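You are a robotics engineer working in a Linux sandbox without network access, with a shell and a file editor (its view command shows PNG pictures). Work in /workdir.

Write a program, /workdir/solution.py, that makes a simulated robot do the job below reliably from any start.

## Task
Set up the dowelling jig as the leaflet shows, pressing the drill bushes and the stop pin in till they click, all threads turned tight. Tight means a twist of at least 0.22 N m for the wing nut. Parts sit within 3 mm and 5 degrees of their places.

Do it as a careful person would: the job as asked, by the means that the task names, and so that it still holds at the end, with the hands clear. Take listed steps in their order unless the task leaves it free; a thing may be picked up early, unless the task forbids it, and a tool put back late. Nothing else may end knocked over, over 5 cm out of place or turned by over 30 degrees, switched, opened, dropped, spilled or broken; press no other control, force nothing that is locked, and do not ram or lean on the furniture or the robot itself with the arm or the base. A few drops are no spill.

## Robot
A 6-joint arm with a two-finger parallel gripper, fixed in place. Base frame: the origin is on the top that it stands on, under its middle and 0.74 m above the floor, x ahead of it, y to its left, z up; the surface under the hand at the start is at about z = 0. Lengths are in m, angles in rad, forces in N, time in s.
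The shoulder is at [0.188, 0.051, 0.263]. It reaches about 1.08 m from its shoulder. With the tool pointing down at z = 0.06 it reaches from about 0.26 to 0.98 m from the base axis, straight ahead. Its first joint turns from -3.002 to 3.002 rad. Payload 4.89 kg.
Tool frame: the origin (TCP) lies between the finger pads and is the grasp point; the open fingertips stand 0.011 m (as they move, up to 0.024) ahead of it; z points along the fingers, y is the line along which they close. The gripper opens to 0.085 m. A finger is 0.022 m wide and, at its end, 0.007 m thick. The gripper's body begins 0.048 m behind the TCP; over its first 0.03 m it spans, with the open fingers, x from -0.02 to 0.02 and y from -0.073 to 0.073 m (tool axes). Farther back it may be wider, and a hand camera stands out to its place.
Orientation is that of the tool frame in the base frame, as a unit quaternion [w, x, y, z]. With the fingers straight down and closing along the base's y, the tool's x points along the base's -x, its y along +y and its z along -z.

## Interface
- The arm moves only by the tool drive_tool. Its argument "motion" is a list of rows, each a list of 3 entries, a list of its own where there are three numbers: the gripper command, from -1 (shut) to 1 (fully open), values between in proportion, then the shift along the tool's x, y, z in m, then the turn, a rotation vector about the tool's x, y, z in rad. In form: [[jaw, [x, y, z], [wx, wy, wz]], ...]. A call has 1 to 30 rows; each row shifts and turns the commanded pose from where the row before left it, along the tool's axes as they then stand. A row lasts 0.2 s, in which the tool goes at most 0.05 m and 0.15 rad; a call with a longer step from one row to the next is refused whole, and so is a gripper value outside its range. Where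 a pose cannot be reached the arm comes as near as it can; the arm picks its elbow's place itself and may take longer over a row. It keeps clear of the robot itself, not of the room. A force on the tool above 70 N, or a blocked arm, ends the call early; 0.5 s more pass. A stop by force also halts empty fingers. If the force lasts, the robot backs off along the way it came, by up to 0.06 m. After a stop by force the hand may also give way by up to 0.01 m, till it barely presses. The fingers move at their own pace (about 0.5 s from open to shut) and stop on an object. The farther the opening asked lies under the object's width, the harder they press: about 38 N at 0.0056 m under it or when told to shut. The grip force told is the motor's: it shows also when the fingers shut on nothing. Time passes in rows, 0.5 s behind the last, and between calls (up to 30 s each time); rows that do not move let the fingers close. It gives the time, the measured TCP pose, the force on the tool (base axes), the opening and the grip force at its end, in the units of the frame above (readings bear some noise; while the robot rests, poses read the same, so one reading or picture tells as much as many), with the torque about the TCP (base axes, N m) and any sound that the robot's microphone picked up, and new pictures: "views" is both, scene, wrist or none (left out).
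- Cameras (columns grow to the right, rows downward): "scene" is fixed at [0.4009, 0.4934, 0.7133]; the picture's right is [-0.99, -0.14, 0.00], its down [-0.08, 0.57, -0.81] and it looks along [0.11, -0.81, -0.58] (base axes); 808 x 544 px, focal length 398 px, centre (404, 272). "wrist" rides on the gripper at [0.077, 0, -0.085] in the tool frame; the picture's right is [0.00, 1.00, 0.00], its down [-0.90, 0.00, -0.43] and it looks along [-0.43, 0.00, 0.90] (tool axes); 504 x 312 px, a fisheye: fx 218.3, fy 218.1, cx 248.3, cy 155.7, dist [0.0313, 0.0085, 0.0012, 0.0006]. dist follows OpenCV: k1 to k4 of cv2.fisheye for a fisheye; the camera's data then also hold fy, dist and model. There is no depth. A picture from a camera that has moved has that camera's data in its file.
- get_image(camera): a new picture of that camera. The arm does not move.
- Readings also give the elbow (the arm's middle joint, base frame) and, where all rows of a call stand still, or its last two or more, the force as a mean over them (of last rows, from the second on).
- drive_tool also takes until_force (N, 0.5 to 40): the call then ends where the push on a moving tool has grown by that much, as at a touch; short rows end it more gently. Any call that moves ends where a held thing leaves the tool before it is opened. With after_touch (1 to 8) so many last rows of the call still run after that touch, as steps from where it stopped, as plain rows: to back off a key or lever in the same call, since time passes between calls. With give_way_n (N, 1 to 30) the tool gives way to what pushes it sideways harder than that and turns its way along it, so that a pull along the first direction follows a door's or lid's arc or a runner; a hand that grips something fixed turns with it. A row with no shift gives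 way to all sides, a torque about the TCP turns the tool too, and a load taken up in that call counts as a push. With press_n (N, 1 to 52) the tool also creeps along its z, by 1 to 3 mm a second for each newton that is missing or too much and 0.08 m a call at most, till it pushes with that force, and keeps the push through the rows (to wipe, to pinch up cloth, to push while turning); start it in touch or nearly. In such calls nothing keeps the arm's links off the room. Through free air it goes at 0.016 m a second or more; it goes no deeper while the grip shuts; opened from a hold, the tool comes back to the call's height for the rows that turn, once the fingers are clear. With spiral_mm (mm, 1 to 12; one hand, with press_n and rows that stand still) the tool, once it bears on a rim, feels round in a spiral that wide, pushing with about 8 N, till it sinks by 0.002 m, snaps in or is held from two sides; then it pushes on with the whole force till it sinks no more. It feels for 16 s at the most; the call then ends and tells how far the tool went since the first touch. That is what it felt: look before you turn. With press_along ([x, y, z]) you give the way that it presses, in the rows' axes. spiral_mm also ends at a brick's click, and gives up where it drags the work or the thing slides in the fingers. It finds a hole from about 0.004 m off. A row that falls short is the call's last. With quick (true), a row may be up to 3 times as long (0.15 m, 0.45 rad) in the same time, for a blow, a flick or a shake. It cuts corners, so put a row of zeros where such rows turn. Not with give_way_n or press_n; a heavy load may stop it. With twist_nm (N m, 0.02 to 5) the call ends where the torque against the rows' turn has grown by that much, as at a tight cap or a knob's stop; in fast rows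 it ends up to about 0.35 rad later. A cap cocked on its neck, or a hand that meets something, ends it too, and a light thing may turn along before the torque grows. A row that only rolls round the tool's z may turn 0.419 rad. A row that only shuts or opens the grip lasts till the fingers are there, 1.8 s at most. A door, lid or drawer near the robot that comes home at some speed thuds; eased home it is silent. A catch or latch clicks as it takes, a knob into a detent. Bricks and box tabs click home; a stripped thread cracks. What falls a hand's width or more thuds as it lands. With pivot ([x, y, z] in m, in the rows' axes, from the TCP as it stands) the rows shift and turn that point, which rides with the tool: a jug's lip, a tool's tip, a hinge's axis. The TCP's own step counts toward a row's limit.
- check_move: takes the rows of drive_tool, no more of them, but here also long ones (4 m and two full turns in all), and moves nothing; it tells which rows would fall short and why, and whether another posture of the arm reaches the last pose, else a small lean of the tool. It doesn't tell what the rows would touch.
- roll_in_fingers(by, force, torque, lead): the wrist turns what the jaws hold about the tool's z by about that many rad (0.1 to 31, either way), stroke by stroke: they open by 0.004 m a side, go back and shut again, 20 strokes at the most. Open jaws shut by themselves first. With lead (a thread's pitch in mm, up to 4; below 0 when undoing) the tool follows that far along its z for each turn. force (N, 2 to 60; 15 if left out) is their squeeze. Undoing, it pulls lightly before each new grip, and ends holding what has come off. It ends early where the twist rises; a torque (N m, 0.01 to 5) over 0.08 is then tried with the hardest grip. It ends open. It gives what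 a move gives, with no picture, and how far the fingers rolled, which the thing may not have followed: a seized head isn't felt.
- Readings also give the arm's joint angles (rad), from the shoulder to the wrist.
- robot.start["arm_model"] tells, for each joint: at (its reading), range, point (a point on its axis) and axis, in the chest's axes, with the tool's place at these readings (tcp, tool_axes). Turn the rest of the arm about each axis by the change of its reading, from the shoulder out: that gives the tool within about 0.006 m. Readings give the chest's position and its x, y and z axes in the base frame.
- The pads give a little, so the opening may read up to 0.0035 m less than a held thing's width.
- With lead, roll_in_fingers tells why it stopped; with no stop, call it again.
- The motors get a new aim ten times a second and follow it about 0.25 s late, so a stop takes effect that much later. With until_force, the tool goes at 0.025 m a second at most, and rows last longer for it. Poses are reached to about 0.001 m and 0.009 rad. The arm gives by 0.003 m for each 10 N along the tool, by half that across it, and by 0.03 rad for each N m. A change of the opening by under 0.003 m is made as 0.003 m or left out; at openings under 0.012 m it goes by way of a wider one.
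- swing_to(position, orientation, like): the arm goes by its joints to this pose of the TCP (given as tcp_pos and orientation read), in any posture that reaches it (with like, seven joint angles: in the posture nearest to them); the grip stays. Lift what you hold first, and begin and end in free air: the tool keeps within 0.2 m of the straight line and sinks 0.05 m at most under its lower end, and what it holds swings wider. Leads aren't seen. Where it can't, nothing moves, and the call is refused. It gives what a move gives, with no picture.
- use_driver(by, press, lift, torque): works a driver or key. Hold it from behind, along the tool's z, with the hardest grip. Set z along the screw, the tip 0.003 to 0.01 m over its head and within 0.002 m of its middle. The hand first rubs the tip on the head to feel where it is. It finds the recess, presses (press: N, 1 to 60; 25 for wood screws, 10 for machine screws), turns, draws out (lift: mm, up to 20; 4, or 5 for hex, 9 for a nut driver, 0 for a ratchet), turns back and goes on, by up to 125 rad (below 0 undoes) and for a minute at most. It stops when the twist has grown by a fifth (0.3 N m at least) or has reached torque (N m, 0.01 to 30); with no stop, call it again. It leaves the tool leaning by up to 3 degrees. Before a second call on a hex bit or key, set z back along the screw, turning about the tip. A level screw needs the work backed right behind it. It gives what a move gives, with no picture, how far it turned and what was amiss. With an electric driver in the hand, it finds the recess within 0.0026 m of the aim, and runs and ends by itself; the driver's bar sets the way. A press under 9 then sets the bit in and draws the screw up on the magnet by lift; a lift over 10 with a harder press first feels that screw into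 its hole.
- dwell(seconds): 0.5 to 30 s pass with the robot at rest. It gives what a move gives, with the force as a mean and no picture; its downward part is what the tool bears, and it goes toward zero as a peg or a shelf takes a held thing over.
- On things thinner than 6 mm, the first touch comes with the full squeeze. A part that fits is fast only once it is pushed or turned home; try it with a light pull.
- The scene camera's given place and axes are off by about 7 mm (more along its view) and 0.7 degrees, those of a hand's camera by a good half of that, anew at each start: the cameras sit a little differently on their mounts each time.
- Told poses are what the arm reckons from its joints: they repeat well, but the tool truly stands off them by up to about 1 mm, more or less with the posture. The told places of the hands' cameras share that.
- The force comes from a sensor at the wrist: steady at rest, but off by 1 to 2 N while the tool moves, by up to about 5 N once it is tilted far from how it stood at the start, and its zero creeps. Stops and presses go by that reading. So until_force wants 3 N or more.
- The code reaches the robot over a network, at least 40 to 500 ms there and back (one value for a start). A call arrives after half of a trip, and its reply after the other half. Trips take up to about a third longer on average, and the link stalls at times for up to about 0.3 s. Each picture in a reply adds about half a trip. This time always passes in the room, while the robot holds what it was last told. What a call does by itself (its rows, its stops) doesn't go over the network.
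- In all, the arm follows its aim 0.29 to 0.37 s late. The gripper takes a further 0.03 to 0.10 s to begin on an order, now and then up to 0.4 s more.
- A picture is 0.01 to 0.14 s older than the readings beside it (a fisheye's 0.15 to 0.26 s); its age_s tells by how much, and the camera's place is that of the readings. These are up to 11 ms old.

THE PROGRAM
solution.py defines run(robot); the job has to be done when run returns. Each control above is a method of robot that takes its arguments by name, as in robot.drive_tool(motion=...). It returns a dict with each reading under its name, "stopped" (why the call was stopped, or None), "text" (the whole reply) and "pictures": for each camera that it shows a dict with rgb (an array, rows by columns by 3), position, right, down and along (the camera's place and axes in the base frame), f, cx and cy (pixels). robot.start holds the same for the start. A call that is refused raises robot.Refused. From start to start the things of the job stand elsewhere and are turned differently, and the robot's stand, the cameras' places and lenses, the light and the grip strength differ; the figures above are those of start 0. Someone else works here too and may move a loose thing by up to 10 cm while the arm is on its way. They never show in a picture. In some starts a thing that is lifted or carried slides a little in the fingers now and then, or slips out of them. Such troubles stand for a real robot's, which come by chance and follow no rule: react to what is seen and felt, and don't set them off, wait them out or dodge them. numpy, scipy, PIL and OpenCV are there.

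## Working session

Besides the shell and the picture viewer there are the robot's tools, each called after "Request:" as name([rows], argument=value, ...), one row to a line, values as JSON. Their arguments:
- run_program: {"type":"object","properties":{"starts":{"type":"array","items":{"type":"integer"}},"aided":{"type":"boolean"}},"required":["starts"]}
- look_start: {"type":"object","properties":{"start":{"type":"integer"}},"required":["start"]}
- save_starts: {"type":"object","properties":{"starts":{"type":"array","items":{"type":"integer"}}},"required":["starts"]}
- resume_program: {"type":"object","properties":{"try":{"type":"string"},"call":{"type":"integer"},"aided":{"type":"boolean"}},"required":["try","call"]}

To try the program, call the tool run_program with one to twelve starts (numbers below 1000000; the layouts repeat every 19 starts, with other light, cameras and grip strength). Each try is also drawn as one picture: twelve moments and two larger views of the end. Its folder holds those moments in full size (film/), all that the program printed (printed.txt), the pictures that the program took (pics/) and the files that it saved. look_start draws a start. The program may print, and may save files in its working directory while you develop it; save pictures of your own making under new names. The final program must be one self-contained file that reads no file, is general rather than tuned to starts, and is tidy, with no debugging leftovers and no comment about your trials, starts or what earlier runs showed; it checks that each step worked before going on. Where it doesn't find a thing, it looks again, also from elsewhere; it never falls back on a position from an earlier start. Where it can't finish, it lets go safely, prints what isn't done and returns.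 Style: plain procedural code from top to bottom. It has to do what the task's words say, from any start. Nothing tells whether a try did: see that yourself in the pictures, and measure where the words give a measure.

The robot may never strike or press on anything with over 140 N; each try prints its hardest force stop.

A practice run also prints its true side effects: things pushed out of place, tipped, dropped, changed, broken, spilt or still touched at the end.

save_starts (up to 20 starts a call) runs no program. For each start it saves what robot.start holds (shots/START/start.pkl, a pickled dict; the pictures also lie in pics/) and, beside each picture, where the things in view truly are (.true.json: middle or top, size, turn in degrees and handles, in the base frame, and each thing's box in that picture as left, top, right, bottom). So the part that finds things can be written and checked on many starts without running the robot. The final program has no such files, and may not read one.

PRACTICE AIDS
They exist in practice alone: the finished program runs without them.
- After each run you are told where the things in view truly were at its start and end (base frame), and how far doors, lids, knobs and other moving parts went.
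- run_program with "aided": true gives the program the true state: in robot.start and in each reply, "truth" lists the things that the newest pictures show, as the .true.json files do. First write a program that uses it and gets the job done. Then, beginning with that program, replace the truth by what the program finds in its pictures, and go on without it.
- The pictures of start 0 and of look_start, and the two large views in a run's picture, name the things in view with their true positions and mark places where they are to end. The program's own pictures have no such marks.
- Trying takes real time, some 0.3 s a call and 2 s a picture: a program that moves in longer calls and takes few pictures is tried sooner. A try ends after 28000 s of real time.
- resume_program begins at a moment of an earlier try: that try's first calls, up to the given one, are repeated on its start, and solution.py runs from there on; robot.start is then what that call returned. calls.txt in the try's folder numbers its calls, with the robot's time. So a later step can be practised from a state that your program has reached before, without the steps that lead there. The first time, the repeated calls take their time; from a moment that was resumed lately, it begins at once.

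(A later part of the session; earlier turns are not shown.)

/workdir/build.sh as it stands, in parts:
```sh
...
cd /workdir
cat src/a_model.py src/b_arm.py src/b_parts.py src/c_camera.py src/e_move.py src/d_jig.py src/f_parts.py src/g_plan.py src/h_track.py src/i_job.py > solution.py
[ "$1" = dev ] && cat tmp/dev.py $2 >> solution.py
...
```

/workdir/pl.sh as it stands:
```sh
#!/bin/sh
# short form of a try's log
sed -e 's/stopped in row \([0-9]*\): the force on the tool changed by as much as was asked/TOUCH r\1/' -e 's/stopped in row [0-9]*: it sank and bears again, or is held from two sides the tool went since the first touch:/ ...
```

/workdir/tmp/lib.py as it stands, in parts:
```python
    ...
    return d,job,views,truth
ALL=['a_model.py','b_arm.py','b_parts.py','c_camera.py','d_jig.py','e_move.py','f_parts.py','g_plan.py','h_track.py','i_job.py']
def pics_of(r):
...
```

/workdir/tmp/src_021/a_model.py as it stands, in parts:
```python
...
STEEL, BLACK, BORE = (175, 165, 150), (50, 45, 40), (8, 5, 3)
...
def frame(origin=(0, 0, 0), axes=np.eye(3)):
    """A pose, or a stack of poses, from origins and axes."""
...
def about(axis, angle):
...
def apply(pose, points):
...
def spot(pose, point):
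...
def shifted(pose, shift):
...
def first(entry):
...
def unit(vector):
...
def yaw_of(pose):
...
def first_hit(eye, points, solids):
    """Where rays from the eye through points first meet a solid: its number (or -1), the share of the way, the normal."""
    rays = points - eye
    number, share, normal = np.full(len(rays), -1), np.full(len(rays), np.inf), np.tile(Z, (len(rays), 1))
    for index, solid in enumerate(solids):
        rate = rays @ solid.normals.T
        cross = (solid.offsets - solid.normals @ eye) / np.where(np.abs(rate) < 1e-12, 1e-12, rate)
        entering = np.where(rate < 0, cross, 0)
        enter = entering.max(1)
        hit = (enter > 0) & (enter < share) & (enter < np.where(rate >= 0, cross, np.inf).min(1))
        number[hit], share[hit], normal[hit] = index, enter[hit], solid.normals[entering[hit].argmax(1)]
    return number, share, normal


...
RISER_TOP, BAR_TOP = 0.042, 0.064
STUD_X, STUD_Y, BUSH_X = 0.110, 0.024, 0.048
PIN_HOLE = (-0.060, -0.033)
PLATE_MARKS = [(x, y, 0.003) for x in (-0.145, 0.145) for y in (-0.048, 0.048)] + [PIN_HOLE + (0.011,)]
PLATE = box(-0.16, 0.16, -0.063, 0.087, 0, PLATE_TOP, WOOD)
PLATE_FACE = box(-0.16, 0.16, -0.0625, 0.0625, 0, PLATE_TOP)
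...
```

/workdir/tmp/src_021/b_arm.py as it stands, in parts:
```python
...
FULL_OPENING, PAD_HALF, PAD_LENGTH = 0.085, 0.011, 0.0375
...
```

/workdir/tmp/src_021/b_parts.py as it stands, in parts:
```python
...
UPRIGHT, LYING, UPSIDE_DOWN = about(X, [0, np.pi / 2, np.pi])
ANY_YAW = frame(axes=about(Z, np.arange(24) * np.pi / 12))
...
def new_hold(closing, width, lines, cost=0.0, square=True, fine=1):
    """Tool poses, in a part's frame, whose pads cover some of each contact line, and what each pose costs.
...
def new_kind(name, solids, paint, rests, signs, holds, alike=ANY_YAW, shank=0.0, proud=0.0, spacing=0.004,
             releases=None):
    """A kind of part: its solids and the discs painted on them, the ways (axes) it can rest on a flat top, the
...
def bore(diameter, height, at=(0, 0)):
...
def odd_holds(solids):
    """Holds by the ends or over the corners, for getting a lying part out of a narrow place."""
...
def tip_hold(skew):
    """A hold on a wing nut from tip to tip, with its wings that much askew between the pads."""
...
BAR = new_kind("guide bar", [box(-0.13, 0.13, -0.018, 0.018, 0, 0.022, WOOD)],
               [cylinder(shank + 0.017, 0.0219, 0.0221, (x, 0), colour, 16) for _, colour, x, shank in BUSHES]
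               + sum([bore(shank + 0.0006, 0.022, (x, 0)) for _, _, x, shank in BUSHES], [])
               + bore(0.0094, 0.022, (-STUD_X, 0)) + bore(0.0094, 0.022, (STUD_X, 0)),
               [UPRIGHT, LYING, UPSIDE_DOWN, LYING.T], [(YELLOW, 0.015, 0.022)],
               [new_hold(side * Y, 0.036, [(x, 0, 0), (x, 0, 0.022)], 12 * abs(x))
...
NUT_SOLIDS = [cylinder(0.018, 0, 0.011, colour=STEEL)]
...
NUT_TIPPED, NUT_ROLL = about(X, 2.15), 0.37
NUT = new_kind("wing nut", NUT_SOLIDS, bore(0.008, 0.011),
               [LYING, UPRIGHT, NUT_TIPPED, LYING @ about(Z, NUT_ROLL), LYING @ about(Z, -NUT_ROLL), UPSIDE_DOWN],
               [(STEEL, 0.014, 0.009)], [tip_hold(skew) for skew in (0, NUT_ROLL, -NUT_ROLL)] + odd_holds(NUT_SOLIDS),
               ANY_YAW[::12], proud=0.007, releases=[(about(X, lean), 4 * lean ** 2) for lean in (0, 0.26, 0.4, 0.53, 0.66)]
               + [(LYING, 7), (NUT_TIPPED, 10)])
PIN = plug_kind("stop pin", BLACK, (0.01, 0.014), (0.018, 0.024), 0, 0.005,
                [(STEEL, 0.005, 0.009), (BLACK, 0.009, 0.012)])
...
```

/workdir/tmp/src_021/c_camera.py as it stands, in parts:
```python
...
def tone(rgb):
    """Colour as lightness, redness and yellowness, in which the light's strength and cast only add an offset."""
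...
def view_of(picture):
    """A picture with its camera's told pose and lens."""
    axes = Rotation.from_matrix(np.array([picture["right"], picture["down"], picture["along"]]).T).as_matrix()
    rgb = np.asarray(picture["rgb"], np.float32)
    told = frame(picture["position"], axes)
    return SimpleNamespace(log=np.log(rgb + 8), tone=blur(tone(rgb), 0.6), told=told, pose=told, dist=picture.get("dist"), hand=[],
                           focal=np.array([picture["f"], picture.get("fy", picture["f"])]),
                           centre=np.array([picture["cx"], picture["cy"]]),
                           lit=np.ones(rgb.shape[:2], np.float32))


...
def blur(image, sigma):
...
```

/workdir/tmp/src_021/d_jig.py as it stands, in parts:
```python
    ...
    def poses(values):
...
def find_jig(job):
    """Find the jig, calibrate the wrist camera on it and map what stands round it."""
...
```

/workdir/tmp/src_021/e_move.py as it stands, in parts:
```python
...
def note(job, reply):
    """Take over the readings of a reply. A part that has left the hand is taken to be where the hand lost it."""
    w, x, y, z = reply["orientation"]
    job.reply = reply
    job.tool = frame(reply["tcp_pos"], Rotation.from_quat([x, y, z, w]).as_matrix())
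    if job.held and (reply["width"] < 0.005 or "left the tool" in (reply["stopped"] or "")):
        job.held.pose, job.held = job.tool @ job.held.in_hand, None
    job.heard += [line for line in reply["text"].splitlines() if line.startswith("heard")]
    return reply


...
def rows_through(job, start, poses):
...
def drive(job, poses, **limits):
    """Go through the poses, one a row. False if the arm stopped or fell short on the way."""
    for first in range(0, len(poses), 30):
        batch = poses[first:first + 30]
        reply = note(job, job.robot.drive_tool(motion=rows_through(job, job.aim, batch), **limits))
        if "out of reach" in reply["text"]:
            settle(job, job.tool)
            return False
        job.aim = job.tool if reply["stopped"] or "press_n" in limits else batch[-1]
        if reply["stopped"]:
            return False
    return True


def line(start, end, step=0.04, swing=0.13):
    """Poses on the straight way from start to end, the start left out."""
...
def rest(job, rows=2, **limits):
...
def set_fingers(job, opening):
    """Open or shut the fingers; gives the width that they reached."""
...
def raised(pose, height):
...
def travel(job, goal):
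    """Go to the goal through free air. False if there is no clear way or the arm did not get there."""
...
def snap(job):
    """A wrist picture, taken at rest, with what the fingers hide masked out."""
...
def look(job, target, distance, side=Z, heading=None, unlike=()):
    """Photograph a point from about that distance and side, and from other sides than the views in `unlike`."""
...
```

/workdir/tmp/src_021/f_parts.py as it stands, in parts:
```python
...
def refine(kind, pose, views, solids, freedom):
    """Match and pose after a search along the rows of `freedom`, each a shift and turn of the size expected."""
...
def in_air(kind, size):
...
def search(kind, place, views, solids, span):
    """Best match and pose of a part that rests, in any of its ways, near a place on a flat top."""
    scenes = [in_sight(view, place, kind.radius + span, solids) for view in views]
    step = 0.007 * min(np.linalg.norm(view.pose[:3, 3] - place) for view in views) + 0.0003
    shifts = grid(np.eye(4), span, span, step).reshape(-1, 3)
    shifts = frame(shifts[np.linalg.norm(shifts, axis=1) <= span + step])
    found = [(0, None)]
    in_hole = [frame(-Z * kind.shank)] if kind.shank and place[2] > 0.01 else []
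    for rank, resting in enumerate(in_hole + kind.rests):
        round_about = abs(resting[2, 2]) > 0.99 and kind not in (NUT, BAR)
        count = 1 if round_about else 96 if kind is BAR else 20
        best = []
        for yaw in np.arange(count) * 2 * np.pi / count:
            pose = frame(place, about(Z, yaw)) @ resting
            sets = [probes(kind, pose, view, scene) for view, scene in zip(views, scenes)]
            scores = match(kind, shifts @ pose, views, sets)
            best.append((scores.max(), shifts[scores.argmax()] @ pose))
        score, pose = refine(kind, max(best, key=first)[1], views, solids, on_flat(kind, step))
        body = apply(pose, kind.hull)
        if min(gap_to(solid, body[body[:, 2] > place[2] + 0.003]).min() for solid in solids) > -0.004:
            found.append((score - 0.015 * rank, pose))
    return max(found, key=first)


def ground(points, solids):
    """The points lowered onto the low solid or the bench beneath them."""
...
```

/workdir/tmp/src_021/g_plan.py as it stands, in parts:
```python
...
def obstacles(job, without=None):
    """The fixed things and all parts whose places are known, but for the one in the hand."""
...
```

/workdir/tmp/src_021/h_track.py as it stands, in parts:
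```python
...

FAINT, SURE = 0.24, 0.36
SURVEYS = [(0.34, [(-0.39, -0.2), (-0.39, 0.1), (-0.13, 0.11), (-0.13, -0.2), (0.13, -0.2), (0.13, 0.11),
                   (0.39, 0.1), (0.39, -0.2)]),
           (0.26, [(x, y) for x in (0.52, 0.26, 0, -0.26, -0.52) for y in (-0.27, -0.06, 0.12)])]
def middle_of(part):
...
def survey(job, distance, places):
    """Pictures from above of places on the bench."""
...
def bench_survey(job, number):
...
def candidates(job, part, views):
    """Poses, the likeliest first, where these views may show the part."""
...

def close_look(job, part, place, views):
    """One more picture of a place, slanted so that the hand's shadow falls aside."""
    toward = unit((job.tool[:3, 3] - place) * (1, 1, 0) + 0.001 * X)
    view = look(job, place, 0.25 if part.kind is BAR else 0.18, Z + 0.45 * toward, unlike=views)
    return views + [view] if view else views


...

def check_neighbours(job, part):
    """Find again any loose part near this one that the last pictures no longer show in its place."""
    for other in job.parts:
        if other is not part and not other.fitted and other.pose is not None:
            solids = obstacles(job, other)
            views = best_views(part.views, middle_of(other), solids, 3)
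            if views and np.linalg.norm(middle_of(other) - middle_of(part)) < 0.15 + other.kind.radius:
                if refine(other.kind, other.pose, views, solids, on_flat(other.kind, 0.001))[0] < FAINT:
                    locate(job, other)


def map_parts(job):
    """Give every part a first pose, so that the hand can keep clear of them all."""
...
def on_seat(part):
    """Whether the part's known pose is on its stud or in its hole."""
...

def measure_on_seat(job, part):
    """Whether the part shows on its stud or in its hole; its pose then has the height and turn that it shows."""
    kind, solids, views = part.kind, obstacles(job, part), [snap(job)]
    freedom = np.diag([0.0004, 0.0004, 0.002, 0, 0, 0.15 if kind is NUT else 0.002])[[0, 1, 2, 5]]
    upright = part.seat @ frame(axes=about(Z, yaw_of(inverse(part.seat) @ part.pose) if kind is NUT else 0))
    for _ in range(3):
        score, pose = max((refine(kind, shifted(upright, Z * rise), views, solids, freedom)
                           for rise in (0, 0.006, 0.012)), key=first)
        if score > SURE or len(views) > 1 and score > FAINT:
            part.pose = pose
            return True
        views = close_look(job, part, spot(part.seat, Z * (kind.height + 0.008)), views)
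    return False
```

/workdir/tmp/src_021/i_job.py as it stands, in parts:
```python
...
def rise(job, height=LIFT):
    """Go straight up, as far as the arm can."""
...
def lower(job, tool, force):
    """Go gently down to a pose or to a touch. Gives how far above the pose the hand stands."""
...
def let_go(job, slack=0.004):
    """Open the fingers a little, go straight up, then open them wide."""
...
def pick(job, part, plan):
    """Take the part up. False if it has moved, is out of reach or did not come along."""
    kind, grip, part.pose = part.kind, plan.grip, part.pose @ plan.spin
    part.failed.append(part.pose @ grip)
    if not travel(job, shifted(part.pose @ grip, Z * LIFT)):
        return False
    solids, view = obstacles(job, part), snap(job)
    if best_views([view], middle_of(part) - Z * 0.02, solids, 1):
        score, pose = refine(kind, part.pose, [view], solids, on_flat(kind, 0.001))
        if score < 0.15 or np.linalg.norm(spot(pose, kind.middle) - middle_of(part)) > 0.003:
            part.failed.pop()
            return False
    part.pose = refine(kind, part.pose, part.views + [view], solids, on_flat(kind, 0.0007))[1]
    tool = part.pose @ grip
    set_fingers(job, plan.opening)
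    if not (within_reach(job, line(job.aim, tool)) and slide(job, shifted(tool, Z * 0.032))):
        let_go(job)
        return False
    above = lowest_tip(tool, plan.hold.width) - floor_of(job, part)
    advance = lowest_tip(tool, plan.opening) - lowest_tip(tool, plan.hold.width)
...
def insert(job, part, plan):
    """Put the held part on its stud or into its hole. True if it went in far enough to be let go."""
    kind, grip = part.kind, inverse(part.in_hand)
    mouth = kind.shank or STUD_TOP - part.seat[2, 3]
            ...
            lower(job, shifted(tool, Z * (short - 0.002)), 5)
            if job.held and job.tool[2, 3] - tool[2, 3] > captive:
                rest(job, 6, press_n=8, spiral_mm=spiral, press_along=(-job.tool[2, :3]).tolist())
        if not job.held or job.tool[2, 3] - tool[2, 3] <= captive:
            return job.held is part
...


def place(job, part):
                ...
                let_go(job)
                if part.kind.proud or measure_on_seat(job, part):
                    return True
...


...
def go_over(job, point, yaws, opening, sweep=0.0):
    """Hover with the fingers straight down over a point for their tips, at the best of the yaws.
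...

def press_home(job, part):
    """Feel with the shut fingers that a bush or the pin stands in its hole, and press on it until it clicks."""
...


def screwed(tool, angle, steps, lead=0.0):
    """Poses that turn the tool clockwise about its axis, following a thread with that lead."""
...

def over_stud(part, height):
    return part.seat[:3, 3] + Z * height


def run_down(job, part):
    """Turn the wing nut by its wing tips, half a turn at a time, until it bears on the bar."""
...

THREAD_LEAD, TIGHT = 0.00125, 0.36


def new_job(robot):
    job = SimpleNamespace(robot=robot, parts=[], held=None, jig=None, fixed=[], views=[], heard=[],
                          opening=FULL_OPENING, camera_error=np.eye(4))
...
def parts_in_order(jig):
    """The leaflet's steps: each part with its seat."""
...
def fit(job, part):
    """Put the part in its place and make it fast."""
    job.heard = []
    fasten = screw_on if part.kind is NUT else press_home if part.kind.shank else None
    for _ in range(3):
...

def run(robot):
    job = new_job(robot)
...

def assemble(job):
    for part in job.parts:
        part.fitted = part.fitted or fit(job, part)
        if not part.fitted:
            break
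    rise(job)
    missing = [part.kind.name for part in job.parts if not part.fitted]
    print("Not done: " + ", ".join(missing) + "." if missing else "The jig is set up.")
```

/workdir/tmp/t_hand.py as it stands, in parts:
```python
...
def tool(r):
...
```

```bash
cd /workdir && python3 - <<'EOF'
import re
def sub(f, a, b):
    s = open('src/'+f).read(); assert s.count(a) == 1, (f, a, s.count(a)); open('src/'+f,'w').write(s.replace(a, b))

# nut: boss hold, tidy
sub('b_parts.py', '''NUT = new_kind("wing nut", NUT_SOLIDS, bore(0.008, 0.011),
               [LYING, UPRIGHT, NUT_TIPPED, LYING @ about(Z, NUT_ROLL), LYING @ about(Z, -NUT_ROLL), UPSIDE_DOWN],
               [(STEEL, 0.014, 0.009)], [tip_hold(skew) for skew in (0, NUT_ROLL, -NUT_ROLL)] + odd_holds(NUT_SOLIDS),
               ANY_YAW[::12], proud=0.007, releases=[(about(X, lean), 4 * lean ** 2) for lean in (0, 0.26, 0.4, 0.53, 0.66)]
               + [(LYING, 7), (NUT_TIPPED, 10)])
''', '''NUT_RESTS = [LYING, UPRIGHT, NUT_TIPPED, LYING @ about(Z, NUT_ROLL), LYING @ about(Z, -NUT_ROLL), UPSIDE_DOWN]
NUT_HOLDS = [tip_hold(skew) for skew in (0, NUT_ROLL, -NUT_ROLL)] + odd_holds(NUT_SOLIDS)
NUT_HOLDS += [new_hold(Y, 0.018, [0 * Z, 0.011 * Z], 0.3)]
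NUT_RELEASES = [(about(X, lean), 4 * lean ** 2) for lean in (0, 0.26, 0.4, 0.53, 0.66)] + [(LYING, 7), (NUT_TIPPED, 10)]
NUT = new_kind("wing nut", NUT_SOLIDS, bore(0.008, 0.011), NUT_RESTS, [(STEEL, 0.014, 0.009)], NUT_HOLDS,
               ANY_YAW[::12], proud=0.007, releases=NUT_RELEASES)
''')
sub('c_camera.py', '''    return SimpleNamespace(log=np.log(rgb + 8), tone=blur(tone(rgb), 0.6), told=told, pose=told, dist=picture.get("dist"), hand=[],
                           focal=np.array([picture["f"], picture.get("fy", picture["f"])]),
                           centre=np.array([picture["cx"], picture["cy"]]),
                           lit=np.ones(rgb.shape[:2], np.float32))''', '''    return SimpleNamespace(log=np.log(rgb + 8), tone=blur(tone(rgb), 0.6), lit=np.ones(rgb.shape[:2], np.float32),
                           told=told, pose=told, hand=[], dist=picture.get("dist"),
                           focal=np.array([picture["f"], picture.get("fy", picture["f"])]),
                           centre=np.array([picture["cx"], picture["cy"]]))''')
sub('a_model.py', '''"""Where rays from the eye through points first meet a solid: its number (or -1), the share of the way, the normal."""''',
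 '''"""Where rays from the eye through points first meet a solid: its number or -1, the share of the way, the normal."""''')
sub('a_model.py', '''STUD_X, STUD_Y, BUSH_X = 0.110, 0.024, 0.048
''', '''STUD_X, STUD_Y, BUSH_X = 0.110, 0.024, 0.048
THREAD_LEAD = 0.00125
TIGHT = 0.36  # N m: the 0.22 asked for, with a margin for the sensor
''')
sub('i_job.py', '''THREAD_LEAD, TIGHT = 0.00125, 0.36


''', '')
sub('f_parts.py', 'score - 0.015 * rank', 'score - 0.018 * rank')

# drive: a refusal counts as a failed move
sub('e_move.py', '''    for first in range(0, len(poses), 30):
        batch = poses[first:first + 30]
        reply = note(job, job.robot.drive_tool(motion=rows_through(job, job.aim, batch), **limits))
''', '''    for start in range(0, len(poses), 30):
        batch = poses[start:start + 30]
        try:
            reply = note(job, job.robot.drive_tool(motion=rows_through(job, job.aim, batch), **limits))
        except job.robot.Refused:
            return False
''')

s = open('src/h_track.py').read()
a = s.index('def close_look'); b = s.index('def check_neighbours')
s = s[:a] + '''def close_look(job, part, place, views, along=None):
    """One more picture of a place: slanted so that the hand's shadow falls aside, or low along a level line."""
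    toward = unit((job.tool[:3, 3] - place) * (1, 1, 0) + 0.001 * X)
    aside = 0.45 * toward if along is None else np.copysign(0.9, along @ toward) * along
    view = look(job, place, 0.25 if part.kind is BAR else 0.18, Z + aside, unlike=views)
    return views + [view] if view else views


def at_any_angle(kind, pose, views, solids):
    """Match and pose of a part that may lean on something. Its x axis is made level where its shape allows."""
    for size in (0.005, 0.002):
        score, pose = refine(kind, pose, views, solids, in_air(kind, size))
    if len(kind.alike) > 2:
        pose = pose @ frame(axes=about(Z, np.arctan2(-pose[2, 0], pose[2, 1])))
    return score - 0.04, pose


def inspect(job, part, pose):
    """Match, pose and pictures from close looks where the part is thought to be.

    A part that seems to lie aslant gets a further look from the side.
    """
    kind, solids, views, along = part.kind, obstacles(job, part), [], None
    middle = spot(pose, kind.middle)
    place = ground(middle, solids)
    for count in (1, 2, 3):
        views = close_look(job, part, np.maximum(middle, place + Z * 0.012), views, along)
        score, found = search(kind, place, views, solids, 0.006 if kind is BAR else 0.012) if views else (0, None)
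        if views and count > 1 and score < SURE:
            score, found = max((score, found), at_any_angle(kind, pose if found is None else found, views, solids),
                               key=first)
        if score < 0.1 * count:
            return 0, None, []
        if count > 1 and np.abs(found[2, :3]).max() < 0.999:
            along = found[:3, np.abs(found[2, :3]).argmin()]
        elif count > 1 and score > SURE:
            break
    return score, found, views


def likely_poses(job, part, last):
    """Where to look for a part: where it was, then near there, then all over the bench."""
    if last is not None:
        yield last
        part.pose = None
        near = apply(frame(spot(last, part.kind.middle), job.jig[:3, :3]), AROUND)
        yield from candidates(job, part, survey(job, 0.27, near))[:3]
    for number in range(len(SURVEYS)):
        yield from candidates(job, part, bench_survey(job, number))[:3]


def locate(job, part):
    """Find the part and measure its pose. False if it shows nowhere."""
    if part.pose is not None and on_seat(part) and measure_on_seat(job, part):
        return True
    best = DOUBTFUL, None, []
    for pose in likely_poses(job, part, part.pose):
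        best = max(best, inspect(job, part, pose), key=first)
        if best[0] > SURE:
            break
    _, part.pose, part.views = best
    return part.pose is not None


''' + s[b:]
s = s.replace('FAINT, SURE = 0.24, 0.36\n', 'FAINT, DOUBTFUL, SURE = 0.24, 0.28, 0.36\nAROUND = [(-0.07, -0.04, 0), (0.07, -0.04, 0), (0, 0.07, 0)]\n')
a = s.index('def measure_on_seat')
s = s[:a] + '''def measure_on_seat(job, part):
    """Whether the part shows on its stud or in its hole; its pose then has the height and turn that it shows."""
    kind, solids, views = part.kind, obstacles(job, part), [snap(job)]
    freedom = np.diag([0.0004, 0.0004, 0.002, 0, 0, 0.15 if kind is NUT else 0.002])[[0, 1, 2, 5]]
    guesses = [part.seat @ frame(Z * height, about(Z, yaw)) for height in (0, 0.006, 0.012)
               for yaw in np.arange(8 if kind is NUT else 1) * np.pi / 8]
    for count in (1, 2, 3):
        score, pose = max((refine(kind, guess, views, solids, freedom) for guess in guesses), key=first)
        if score > (SURE if count == 1 else FAINT):
            part.pose = pose
            return True
        if count < 3:
            views = close_look(job, part, spot(part.seat, Z * (kind.height + 0.008)), views)
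    return False


'''
open('src/h_track.py','w').write(s)
EOF
grep -n "measure_on_seat" runs/021_start*/printed.txt | sed 's/.*measure_on_seat//' | awk '{print $1,$2,$3,$NF}' | sort | uniq -c | sort -k2,2 -k5,5n | head -70
```

```text
      1 guide bar True 0.43
      1 guide bar True 0.45
      1 guide bar True 0.46
      1 guide bar True 0.47
      1 guide bar True 0.48
      4 guide bar True 0.49
      1 guide bar True 0.5
      1 guide bar True 0.51
      1 guide bar True 0.52
      1 riser True J[-109.1 0.47
      1 riser True J[110.5 0.47
      1 riser True J[111.3 0.48
      1 riser True J[110. 0.51
      1 riser True J[-109.5 0.52
      1 riser True J[-110.2 0.52
      1 riser True J[110. 0.53
      1 riser True J[111.1 0.53
      1 riser True J[111.2 0.53
      1 riser True J[-110.2 0.54
      1 riser True J[110. 0.54
      1 riser True J[110.1 0.54
      1 riser True J[-110.2 0.55
      1 riser True J[-110.1 0.56
      1 riser True J[-110.2 0.56
      1 riser True J[110.1 0.56
      1 riser True J[-109.5 0.57
      1 riser True J[-109.9 0.57
      1 riser True J[110.1 0.57
      1 riser True J[-108.8 0.59
      1 riser True J[-109.7 0.59
      1 riser True J[-110.1 0.59
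      1 riser True J[111.5 0.62
      1 riser True J[110.2 0.67
      1 wing nut False 0.17
```

```bash
cd /workdir && python3 - <<'EOF'
def sub(f, a, b):
    s = open('src/'+f).read(); assert s.count(a) == 1, (f, a, s.count(a)); open('src/'+f,'w').write(s.replace(a, b))
sub('h_track.py', 'if score < 0.1 * count:', 'if score < min(0.1 * count, FAINT):')
sub('h_track.py', '''            part.pose = pose
            return True
        if count < 3''', '''            part.pose, part.views = pose, views
            return True
        if count < 3''')
sub('i_job.py', '''middle_of(part)) > 0.003:
            part.failed.pop()
            return False''', '''middle_of(part)) > 0.005:
            return False''')
sub('i_job.py', '''            if job.held and job.tool[2, 3] - tool[2, 3] > captive:
                rest(job, 6, press_n=8, spiral_mm=spiral, press_along=(-job.tool[2, :3]).tolist())
''', '''            for feel in ({}, {"spiral_mm": spiral}):
                if job.held and job.tool[2, 3] - tool[2, 3] > captive:
                    rest(job, 3, press_n=8, press_along=(-job.tool[2, :3]).tolist(), **feel)
''')
sub('i_job.py', 'if part.kind.proud or measure_on_seat(job, part):', 'if part.kind.shank or measure_on_seat(job, part):')
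s = open('src/i_job.py').read()
a = s.index('def press_home'); b = s.index('def screwed')
s = s[:a] + '''def over_seat(part, height):
    return part.seat[:3, 3] + Z * height


def press_on(job, part):
    """Feel with the shut fingers that a bush or the pin stands in its hole, and press on it, up to a click."""
    tool = go_over(job, over_seat(part, part.kind.height), yaw_of(ANY_YAW), 0)
    if tool is None:
        return False
    set_fingers(job, 0)
    proud = lower(job, shifted(tool, -Z * 0.003), 4) - 0.003
    stands = bool(job.reply["stopped"]) and proud < 0.0105
    for force in (15, 28, 40, 52, 52):
        if stands and not job.clicked:
            rest(job, 4, press_n=force)
    rise(job)
    set_fingers(job, FULL_OPENING)
    return stands


def straighten(job, part):
    """Pinch the head of a bush or the pin crosswise, so that it stands true in its hole."""
    opening = part.kind.holds[0].width + 0.016
    for slant in (np.pi / 4, -np.pi / 4):
        yaws = yaw_of(job.jig) + slant + np.array([0, np.pi])
        tool = go_over(job, over_seat(part, part.kind.height - 0.006), yaws, opening)
        if tool is not None:
            set_fingers(job, opening)
            if lower(job, tool, 5) < 0.003:
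                set_fingers(job, 0)
            let_go(job)


def press_home(job, part):
    """Press a bush or the pin in until it clicks; one that jams is set straight first."""
    for _ in range(3):
        if not press_on(job, part):
            return False
        if job.clicked:
            part.pose = part.seat
            return True
        straighten(job, part)
    return False


''' + s[b:]
s = s.replace('''def over_stud(part, height):
    return part.seat[:3, 3] + Z * height


''', '').replace('over_stud', 'over_seat')
s = s.replace('views=[], heard=[],', 'views=[], clicked=False,').replace('    job.heard = []\n', '    job.clicked = False\n')
a = s.index('def run(robot)')
s = s[:a] + '''def assemble(job):
    for part in job.parts:
        part.fitted = part.fitted or fit(job, part)
        if not part.fitted:
            break


def withdraw(job):
    """Put down whatever is still held, and take the open hand well clear of the work."""
    if job.held:
        lower(job, shifted(job.aim, -Z * job.aim[2, 3]), 4)
        let_go(job)
    travel(job, raised(job.aim, 0.2))
    set_fingers(job, FULL_OPENING)


def run(robot):
    job = new_job(robot)
    if not find_jig(job):
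        print("Nothing is done: the jig was not found.")
        return
    job.parts = parts_in_order(job.jig)
    try:
        map_parts(job)
        assemble(job)
    finally:
        withdraw(job)
        missing = [part.kind.name for part in job.parts if not part.fitted]
        print("Not done: " + ", ".join(missing) + "." if missing else "The jig is set up.")
'''
open('src/i_job.py','w').write(s)
sub('e_move.py', '''    job.heard += [line for line in reply["text"].splitlines() if line.startswith("heard")]
''', '''    job.clicked |= any(line.startswith("heard") and "snap" in line for line in reply["text"].splitlines())
''')
EOF
cat runs/021_start*/printed.txt | grep -o "heard:.*" | sort | uniq -c; cat runs/021_start*/printed.txt | grep "heard: snap" | grep -v press_n | head; grep -h "fit .* False\|press_home .* False" runs/021_start*/printed.txt | cut -c1-150
```

```text
     40 heard: snap
      1 heard: thud
 640  1136s   press_home yellow bush False J[-0.3 23.3 68.6] tilt 0 | err [-0.2 -0.   6.6] true tilt 0 
 391   586s  fit wing nut False J[-55.1 108.4  11. ] tilt 0 | err [0.6 1.  0. ] true tilt 0 dyaw -0.1 
 494   738s  fit wing nut False no pose 
 766  1154s   press_home stop pin False J[-60. -33.  23.] tilt 0 | err [-1.5  1.3 -5. ] true tilt 6 
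 555   998s   press_home red bush False J[-45.9  20.5  72.9] tilt 0 | err [ 3.3  4.8 -0.1] true tilt 76 
```

```bash
cd /workdir && f=$(grep -l "press_home yellow bush False" runs/021_start*/printed.txt); echo $f; r=$(basename $(dirname $f)); ./pl.sh $r 200 | grep -A28 "> fit yellow"; grep -B3 -A3 "heard: thud" runs/021_start*/printed.txt | cut -c1-220
```

```text
runs/021_start24/printed.txt
 450   850s  > fit yellow bush
 455   855s    travel failed [ 402.86 -438.5    83.42] [-1.22  0.63  1.68  1.88  1.42  1.41]
 460   862s   inspect yellow bush True J[113.3 108.8  13. ] tilt 90 | err [-0.7  1.5  0. ] tt 90 sc 0.5
 460   862s   plan_grasp yellow bush direct False hold 0 tilt 15/90 open 12  
 469   873s    . {uf: 5} z 34.3 F [0.3, 0.9, 0.7] Tz -0.01 w 38.3 q 1.04 TOUCH r17
 472   882s   pick yellow bush False J[113.3 108.9  13. ] tilt 90 | err [-0.7  1.3  0. ] tt 90 sc 0.5
 474   882s    . {} z 102.3 F [0.2, 1.0, -0.7] Tz -0.01 w 85.1 q 1.15 
 482   891s   inspect yellow bush True J[113.5 109.   13. ] tilt 90 | err [-0.9  1.3  0. ] tt 90 sc 0.49
 482   891s   plan_grasp yellow bush direct False hold 0 tilt 15/90 open 12  
 492   907s    . {uf: 5} z 34.3 F [0.7, 1.2, 0.6] Tz 0.03 w 38.0 q -2.09 TOUCH r17
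 495   916s   pick yellow bush False J[113.6 108.8  13. ] tilt 90 | err [-1.   1.5  0. ] tt 90 sc 0.49
 505   931s   inspect yellow bush True J[113.5 108.6  13. ] tilt 90 | err [-0.9  1.7  0. ] tt 90 sc 0.53
 505   931s   plan_grasp yellow bush direct False hold 6 tilt 0/90 open 12  
 516   950s   pick yellow bush True J[113.6 108.8  73.3] tilt 90 | err [-0.1  1.5  0.3] tt 89 sc 0.53
 523   957s    carried True J[ -60.2 -230.1   73.1] tilt 90 | err [-1.3  0.5  0.1] tt 89
 525   958s    . {uf: 4} z 29.9 F [1.0, 0.5, 1.3] Tz 0.01 w 36.0 q -0.06 TOUCH r12
 528   967s   set_down yellow bush None J[ -60.4 -229.9   12.6] tilt 90 | err [-2.1 -0.7 -0.4] tt 90 
 538   979s   inspect yellow bush True J[ -62.2 -230.7   13. ] tilt 90 | err [-0.3  0.   0. ] tt 90 sc 0.57
 538   979s   plan_grasp yellow bush direct True hold 0 tilt 30/60 open 12  
 549   998s   pick yellow bush True J[ -62.2 -230.5   72.9] tilt 90 | err [-0.4 -0.1 -0.1] tt 90 sc 0.54
 549   998s    travel failed [ 545.1  -318.29  115.1 ] [-1.08  0.78  1.48  1.36  0.94  0.44]
 552  1000s    . {} z 130.5 F [-0.3, 1.1, -2.0] Tz -0.03 w 0.0 q 0.26 stopped in row 16: the held thing left the tool
 552  1004s    travel failed [ 564.43 -310.27  115.1 ] [-0.71  1.08  0.86  0.9   1.73 -0.1 ]
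 552  1004s    carried False held False
 552  1004s   insert yellow bush False J[-35.4 -59.8 106.9] tilt 36 | err [-87.1 -39.9  90.9] tt 180 
 560  1013s   inspect yellow bush False J[-35.4 -59.8 106.9] tilt 36 | err [-87.1 -39.9  90.9] tt 180 sc 0.07
 575  1027s   candidates yellow bush 2  
 586  1047s   inspect yellow bush True J[-121.4  -99.8   16. ] tilt 180 | err [-1.1  0.1  0. ] tt 180 sc 0.38
 586  1047s   plan_grasp yellow bush direct False hold 0 tilt 60/120 open 12  
runs/021_start31/printed.txt- 191   282s   plan_grasp wing nut direct True hold 0 tilt 45/45 open 12  
runs/021_start31/printed.txt- 200   291s    . {'until_force': 5} z 22.0 F [2.2, 0.1, -1.4] Tz 0.23 w 54.5 q 0.18 stopped in row 19: the force on the tool changed by as much as was asked
runs/021_start31/printed.txt- 203   300s   pick wing nut True J[-131.4 -106.9   68.8] tilt 90 | err [-0.1 -1.  -0.2] true tilt 90 dyaw -0.1 sc 0.63
runs/021_start31/printed.txt: 205   300s    . {} z 130.1 F [2.1, -0.1, -2.8] Tz 0.17 w 30.8 q 0.18 stopped in row 2: the held thing left the tool heard: thud
runs/021_start31/printed.txt- 205   301s    travel failed [ 520.87 -183.18  118.78] [-0.95  0.46  1.98  1.88  0.99 -2.43]
runs/021_start31/printed.txt- 205   301s    carried False held False
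runs/021_start31/printed.txt- 205   301s   insert wing nut False J[-131.4 -106.9  115.2] tilt 90 | err [  1.9 -16.  103.2] true tilt 7 dyaw 19.9 
```

```bash
cd /workdir && (python3 tmp/t_plan.py all 1 3 5 7 9 11 13 15 17 > tmp/p1.txt 2>&1 & python3 tmp/t_plan.py all 0 2 4 6 8 10 12 14 16 18 > tmp/p2.txt 2>&1; wait); sort -n tmp/p1.txt tmp/p2.txt
```

```text
0 ris 0/0 s0 a7.0|ris 0/0 s0 a5.0|gui 0/0 s0 a6.0|win STAGE(53->15) 23/68 s7 a1.3|win 38/53 s7 a1.1|red 30/60 s10 a2.2|yel STAGE(0->90) 0/90 s9 a8.0|blu 0/0 s5 a19.0|sto STAGE(0->90) h2 0/90 s25 a4.0 9
1 ris 0/0 s0 a7.0|ris 0/0 s0 a5.0|gui h1 0/0 s0 a6.0|win 45/45 s7 a0.9|win STAGE(60->15) 15/75 s7 a3.1|red STAGE(0->90) 0/90 s9 a7.0|yel STAGE(0->90) 15/90 s9 a3.0|blu 15/15 s6 a17.9|sto 30/60 s5 a0.9 9
2 ris 0/0 s0 a7.0|ris 0/0 s0 a5.0|gui 0/0 s0 a6.0|win 30/60 s7 a4.7|win 38/53 s7 a1.1|red STAGE(0->90) h4 30/90 s31 a3.7|yel 30/60 s10 a3.2 TIGHT4|blu 0/0 s5 a19.0|sto STAGE(0->90) 0/90 s6 a4.0 7
3 ris 0/0 s0 a5.0|ris 0/0 s0 a7.0|gui h1 0/0 s0 a6.0|win 38/53 s7 a1.1|win STAGE(60->23) 8/83 s7 a3.0|red STAGE(0->90) 15/90 s9 a2.3|yel 30/60 s10 a3.2|blu 0/0 s5 a19.0|sto STAGE(0->90) 0/90 s12 a4.0 9
4 ris 0/0 s0 a7.0|ris 15/15 s0 a4.3|gui 0/0 s0 a6.0|win STAGE(60->15) 15/75 s7 a3.1|win 45/45 s7 a0.9|red 30/60 s10 a2.2|yel 30/60 s10 a3.2|blu 0/0 s5 a19.0|sto 30/60 s5 a0.9 7
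5 ris 0/0 s0 a7.0|ris 0/0 s0 a7.0|gui 0/0 s0 a6.0|win 30/60 s7 a1.0|win 38/53 s7 a1.1|red 45/45 s11 a2.8|yel STAGE(0->90) h6 0/90 s36 a6.0|blu 0/0 s5 a19.0|sto STAGE(0->90) h4 0/90 s25 a4.0 7
6 ris 0/0 s0 a7.0|ris 0/0 s0 a7.0|gui h5 0/0 s0 a6.0|win STAGE(60->38) 8/97 s7 a3.2|win 38/53 s7 a1.1|red 45/45 s11 a2.8|yel STAGE(0->90) h4 0/90 s31 a4.0|blu 0/0 s5 a19.0|sto STAGE(0->90) 0/90 s5 a4.0 8
7 ris 0/0 s0 a7.0|ris 15/15 s0 a5.1|gui 0/0 s0 a6.0|win STAGE(45->23) 23/68 s7 a1.9|win 38/53 s7 a1.1|red 30/60 s10 a2.2|yel 30/60 s10 a3.2|blu 0/0 s5 a19.0|sto 30/60 s5 a0.9 6
8 ris 0/0 s0 a7.0|ris 0/0 s0 a7.0|gui 0/0 s0 a6.0|win 45/45 s7 a0.9|win STAGE(60->23) 8/83 s7 a3.0|red STAGE(15->90) h3 6/96 s35 a5.1|yel 0/0 s3 a25.0|blu 0/0 s5 a19.0|sto 30/60 s5 a0.9 7
9 ris 0/0 s0 a7.0|ris 0/0 s0 a7.0|gui h1 0/0 s0 a6.0|win 38/53 s7 a1.1|win STAGE(0->90) h4 0/90 s16 a4.0|red STAGE(0->90) h4 45/90 s31 a2.8|yel 30/60 s10 a3.2|blu 0/0 s5 a19.0|sto STAGE(0->90) 0/90 s9 a4.0 7
10 ris 0/0 s0 a5.0|ris 0/0 s0 a7.0|gui 0/0 s0 a6.0|win STAGE(23->90) 23/112 s7 a2.8|win 45/45 s7 a0.9|red 30/60 s10 a2.2|yel STAGE(0->90) 15/90 s9 a3.0|blu 0/0 s5 a19.0|sto 30/60 s5 a0.9 8
11 ris 0/0 s0 a7.0|ris 0/0 s0 a7.0|gui 0/0 s0 a6.0|win STAGE(0->90) h6 0/90 s11 a4.0|win 38/53 s7 a1.1|red STAGE(0->90) 0/90 s9 a7.0|yel 30/60 s10 a3.2|blu 15/15 s6 a17.9|sto 30/60 s5 a0.9 7
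12 ris 0/0 s0 a7.0|ris 0/0 s0 a7.0|gui 0/0 s0 a6.0|win 45/45 s7 a0.9|win 45/45 s7 a0.9|red 45/45 s11 a2.8|yel STAGE(0->90) 0/90 s9 a4.0|blu 0/0 s5 a19.0|sto STAGE(15->90) 15/105 s5 a3.3 7
13 ris 15/15 s0 a5.1|ris 0/0 s0 a7.0|gui 0/0 s0 a6.0|win 30/60 s7 a1.4|win 30/60 s7 a1.4|red 30/60 s10 a2.2|yel STAGE(0->90) h2 0/90 s34 a4.0|blu 0/0 s5 a19.0|sto 30/60 s5 a0.9 6
14 ris 15/15 s0 a5.5|ris 0/0 s0 a7.0|gui 0/0 s0 a6.0|win STAGE(33->30) h3 30/62 s9 a0.9|win 30/60 s7 a0.3|red 45/45 s11 a2.8|yel 30/60 s10 a3.2|blu 0/0 s5 a19.0|sto 30/60 s5 a0.9 5
15 ris 0/0 s0 a7.0|ris 0/0 s0 a7.0|gui 0/0 s0 a6.0|win 38/53 s7 a1.1|win 45/45 s7 a1.2|red 45/45 s11 a2.8|yel STAGE(0->90) h4 0/90 s31 a4.0|blu 0/0 s5 a19.0|sto 30/60 s5 a0.9 6
16 ris 0/0 s0 a7.0|ris 15/15 s0 a5.1|gui h1 0/0 s0 a6.0|win 30/60 s7 a0.7|win 30/60 s7 a1.4|red 45/45 s11 a2.8|yel 30/60 s10 a3.2|blu 0/0 s5 a19.0|sto STAGE(0->90) h3 0/90 s28 a4.0 5
17 ris 0/0 s0 a7.0|ris 0/0 s0 a5.0|gui 0/0 s0 a6.0|win 38/53 s7 a1.1|win 38/53 s7 a1.1|red STAGE(0->90) h4 45/90 s31 a2.8|yel 30/60 s10 a3.2|blu STAGE(45->90) 45/45 s12 a11.9 TIGHT4|sto STAGE(0->90) 0/90 s5 a6.0 TIGHT3 8
18 ris 0/0 s0 a7.0|ris 0/0 s0 a7.0|gui 0/0 s0 a6.0|win STAGE(45->23) 23/68 s7 a1.3|win STAGE(15->90) h3 15/104 s13 a1.7|red 30/60 s10 a2.2|yel STAGE(0->90) 0/90 s9 a8.0|blu 0/0 s5 a19.0|sto STAGE(0->90) 0/90 s5 a4.0 11
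```

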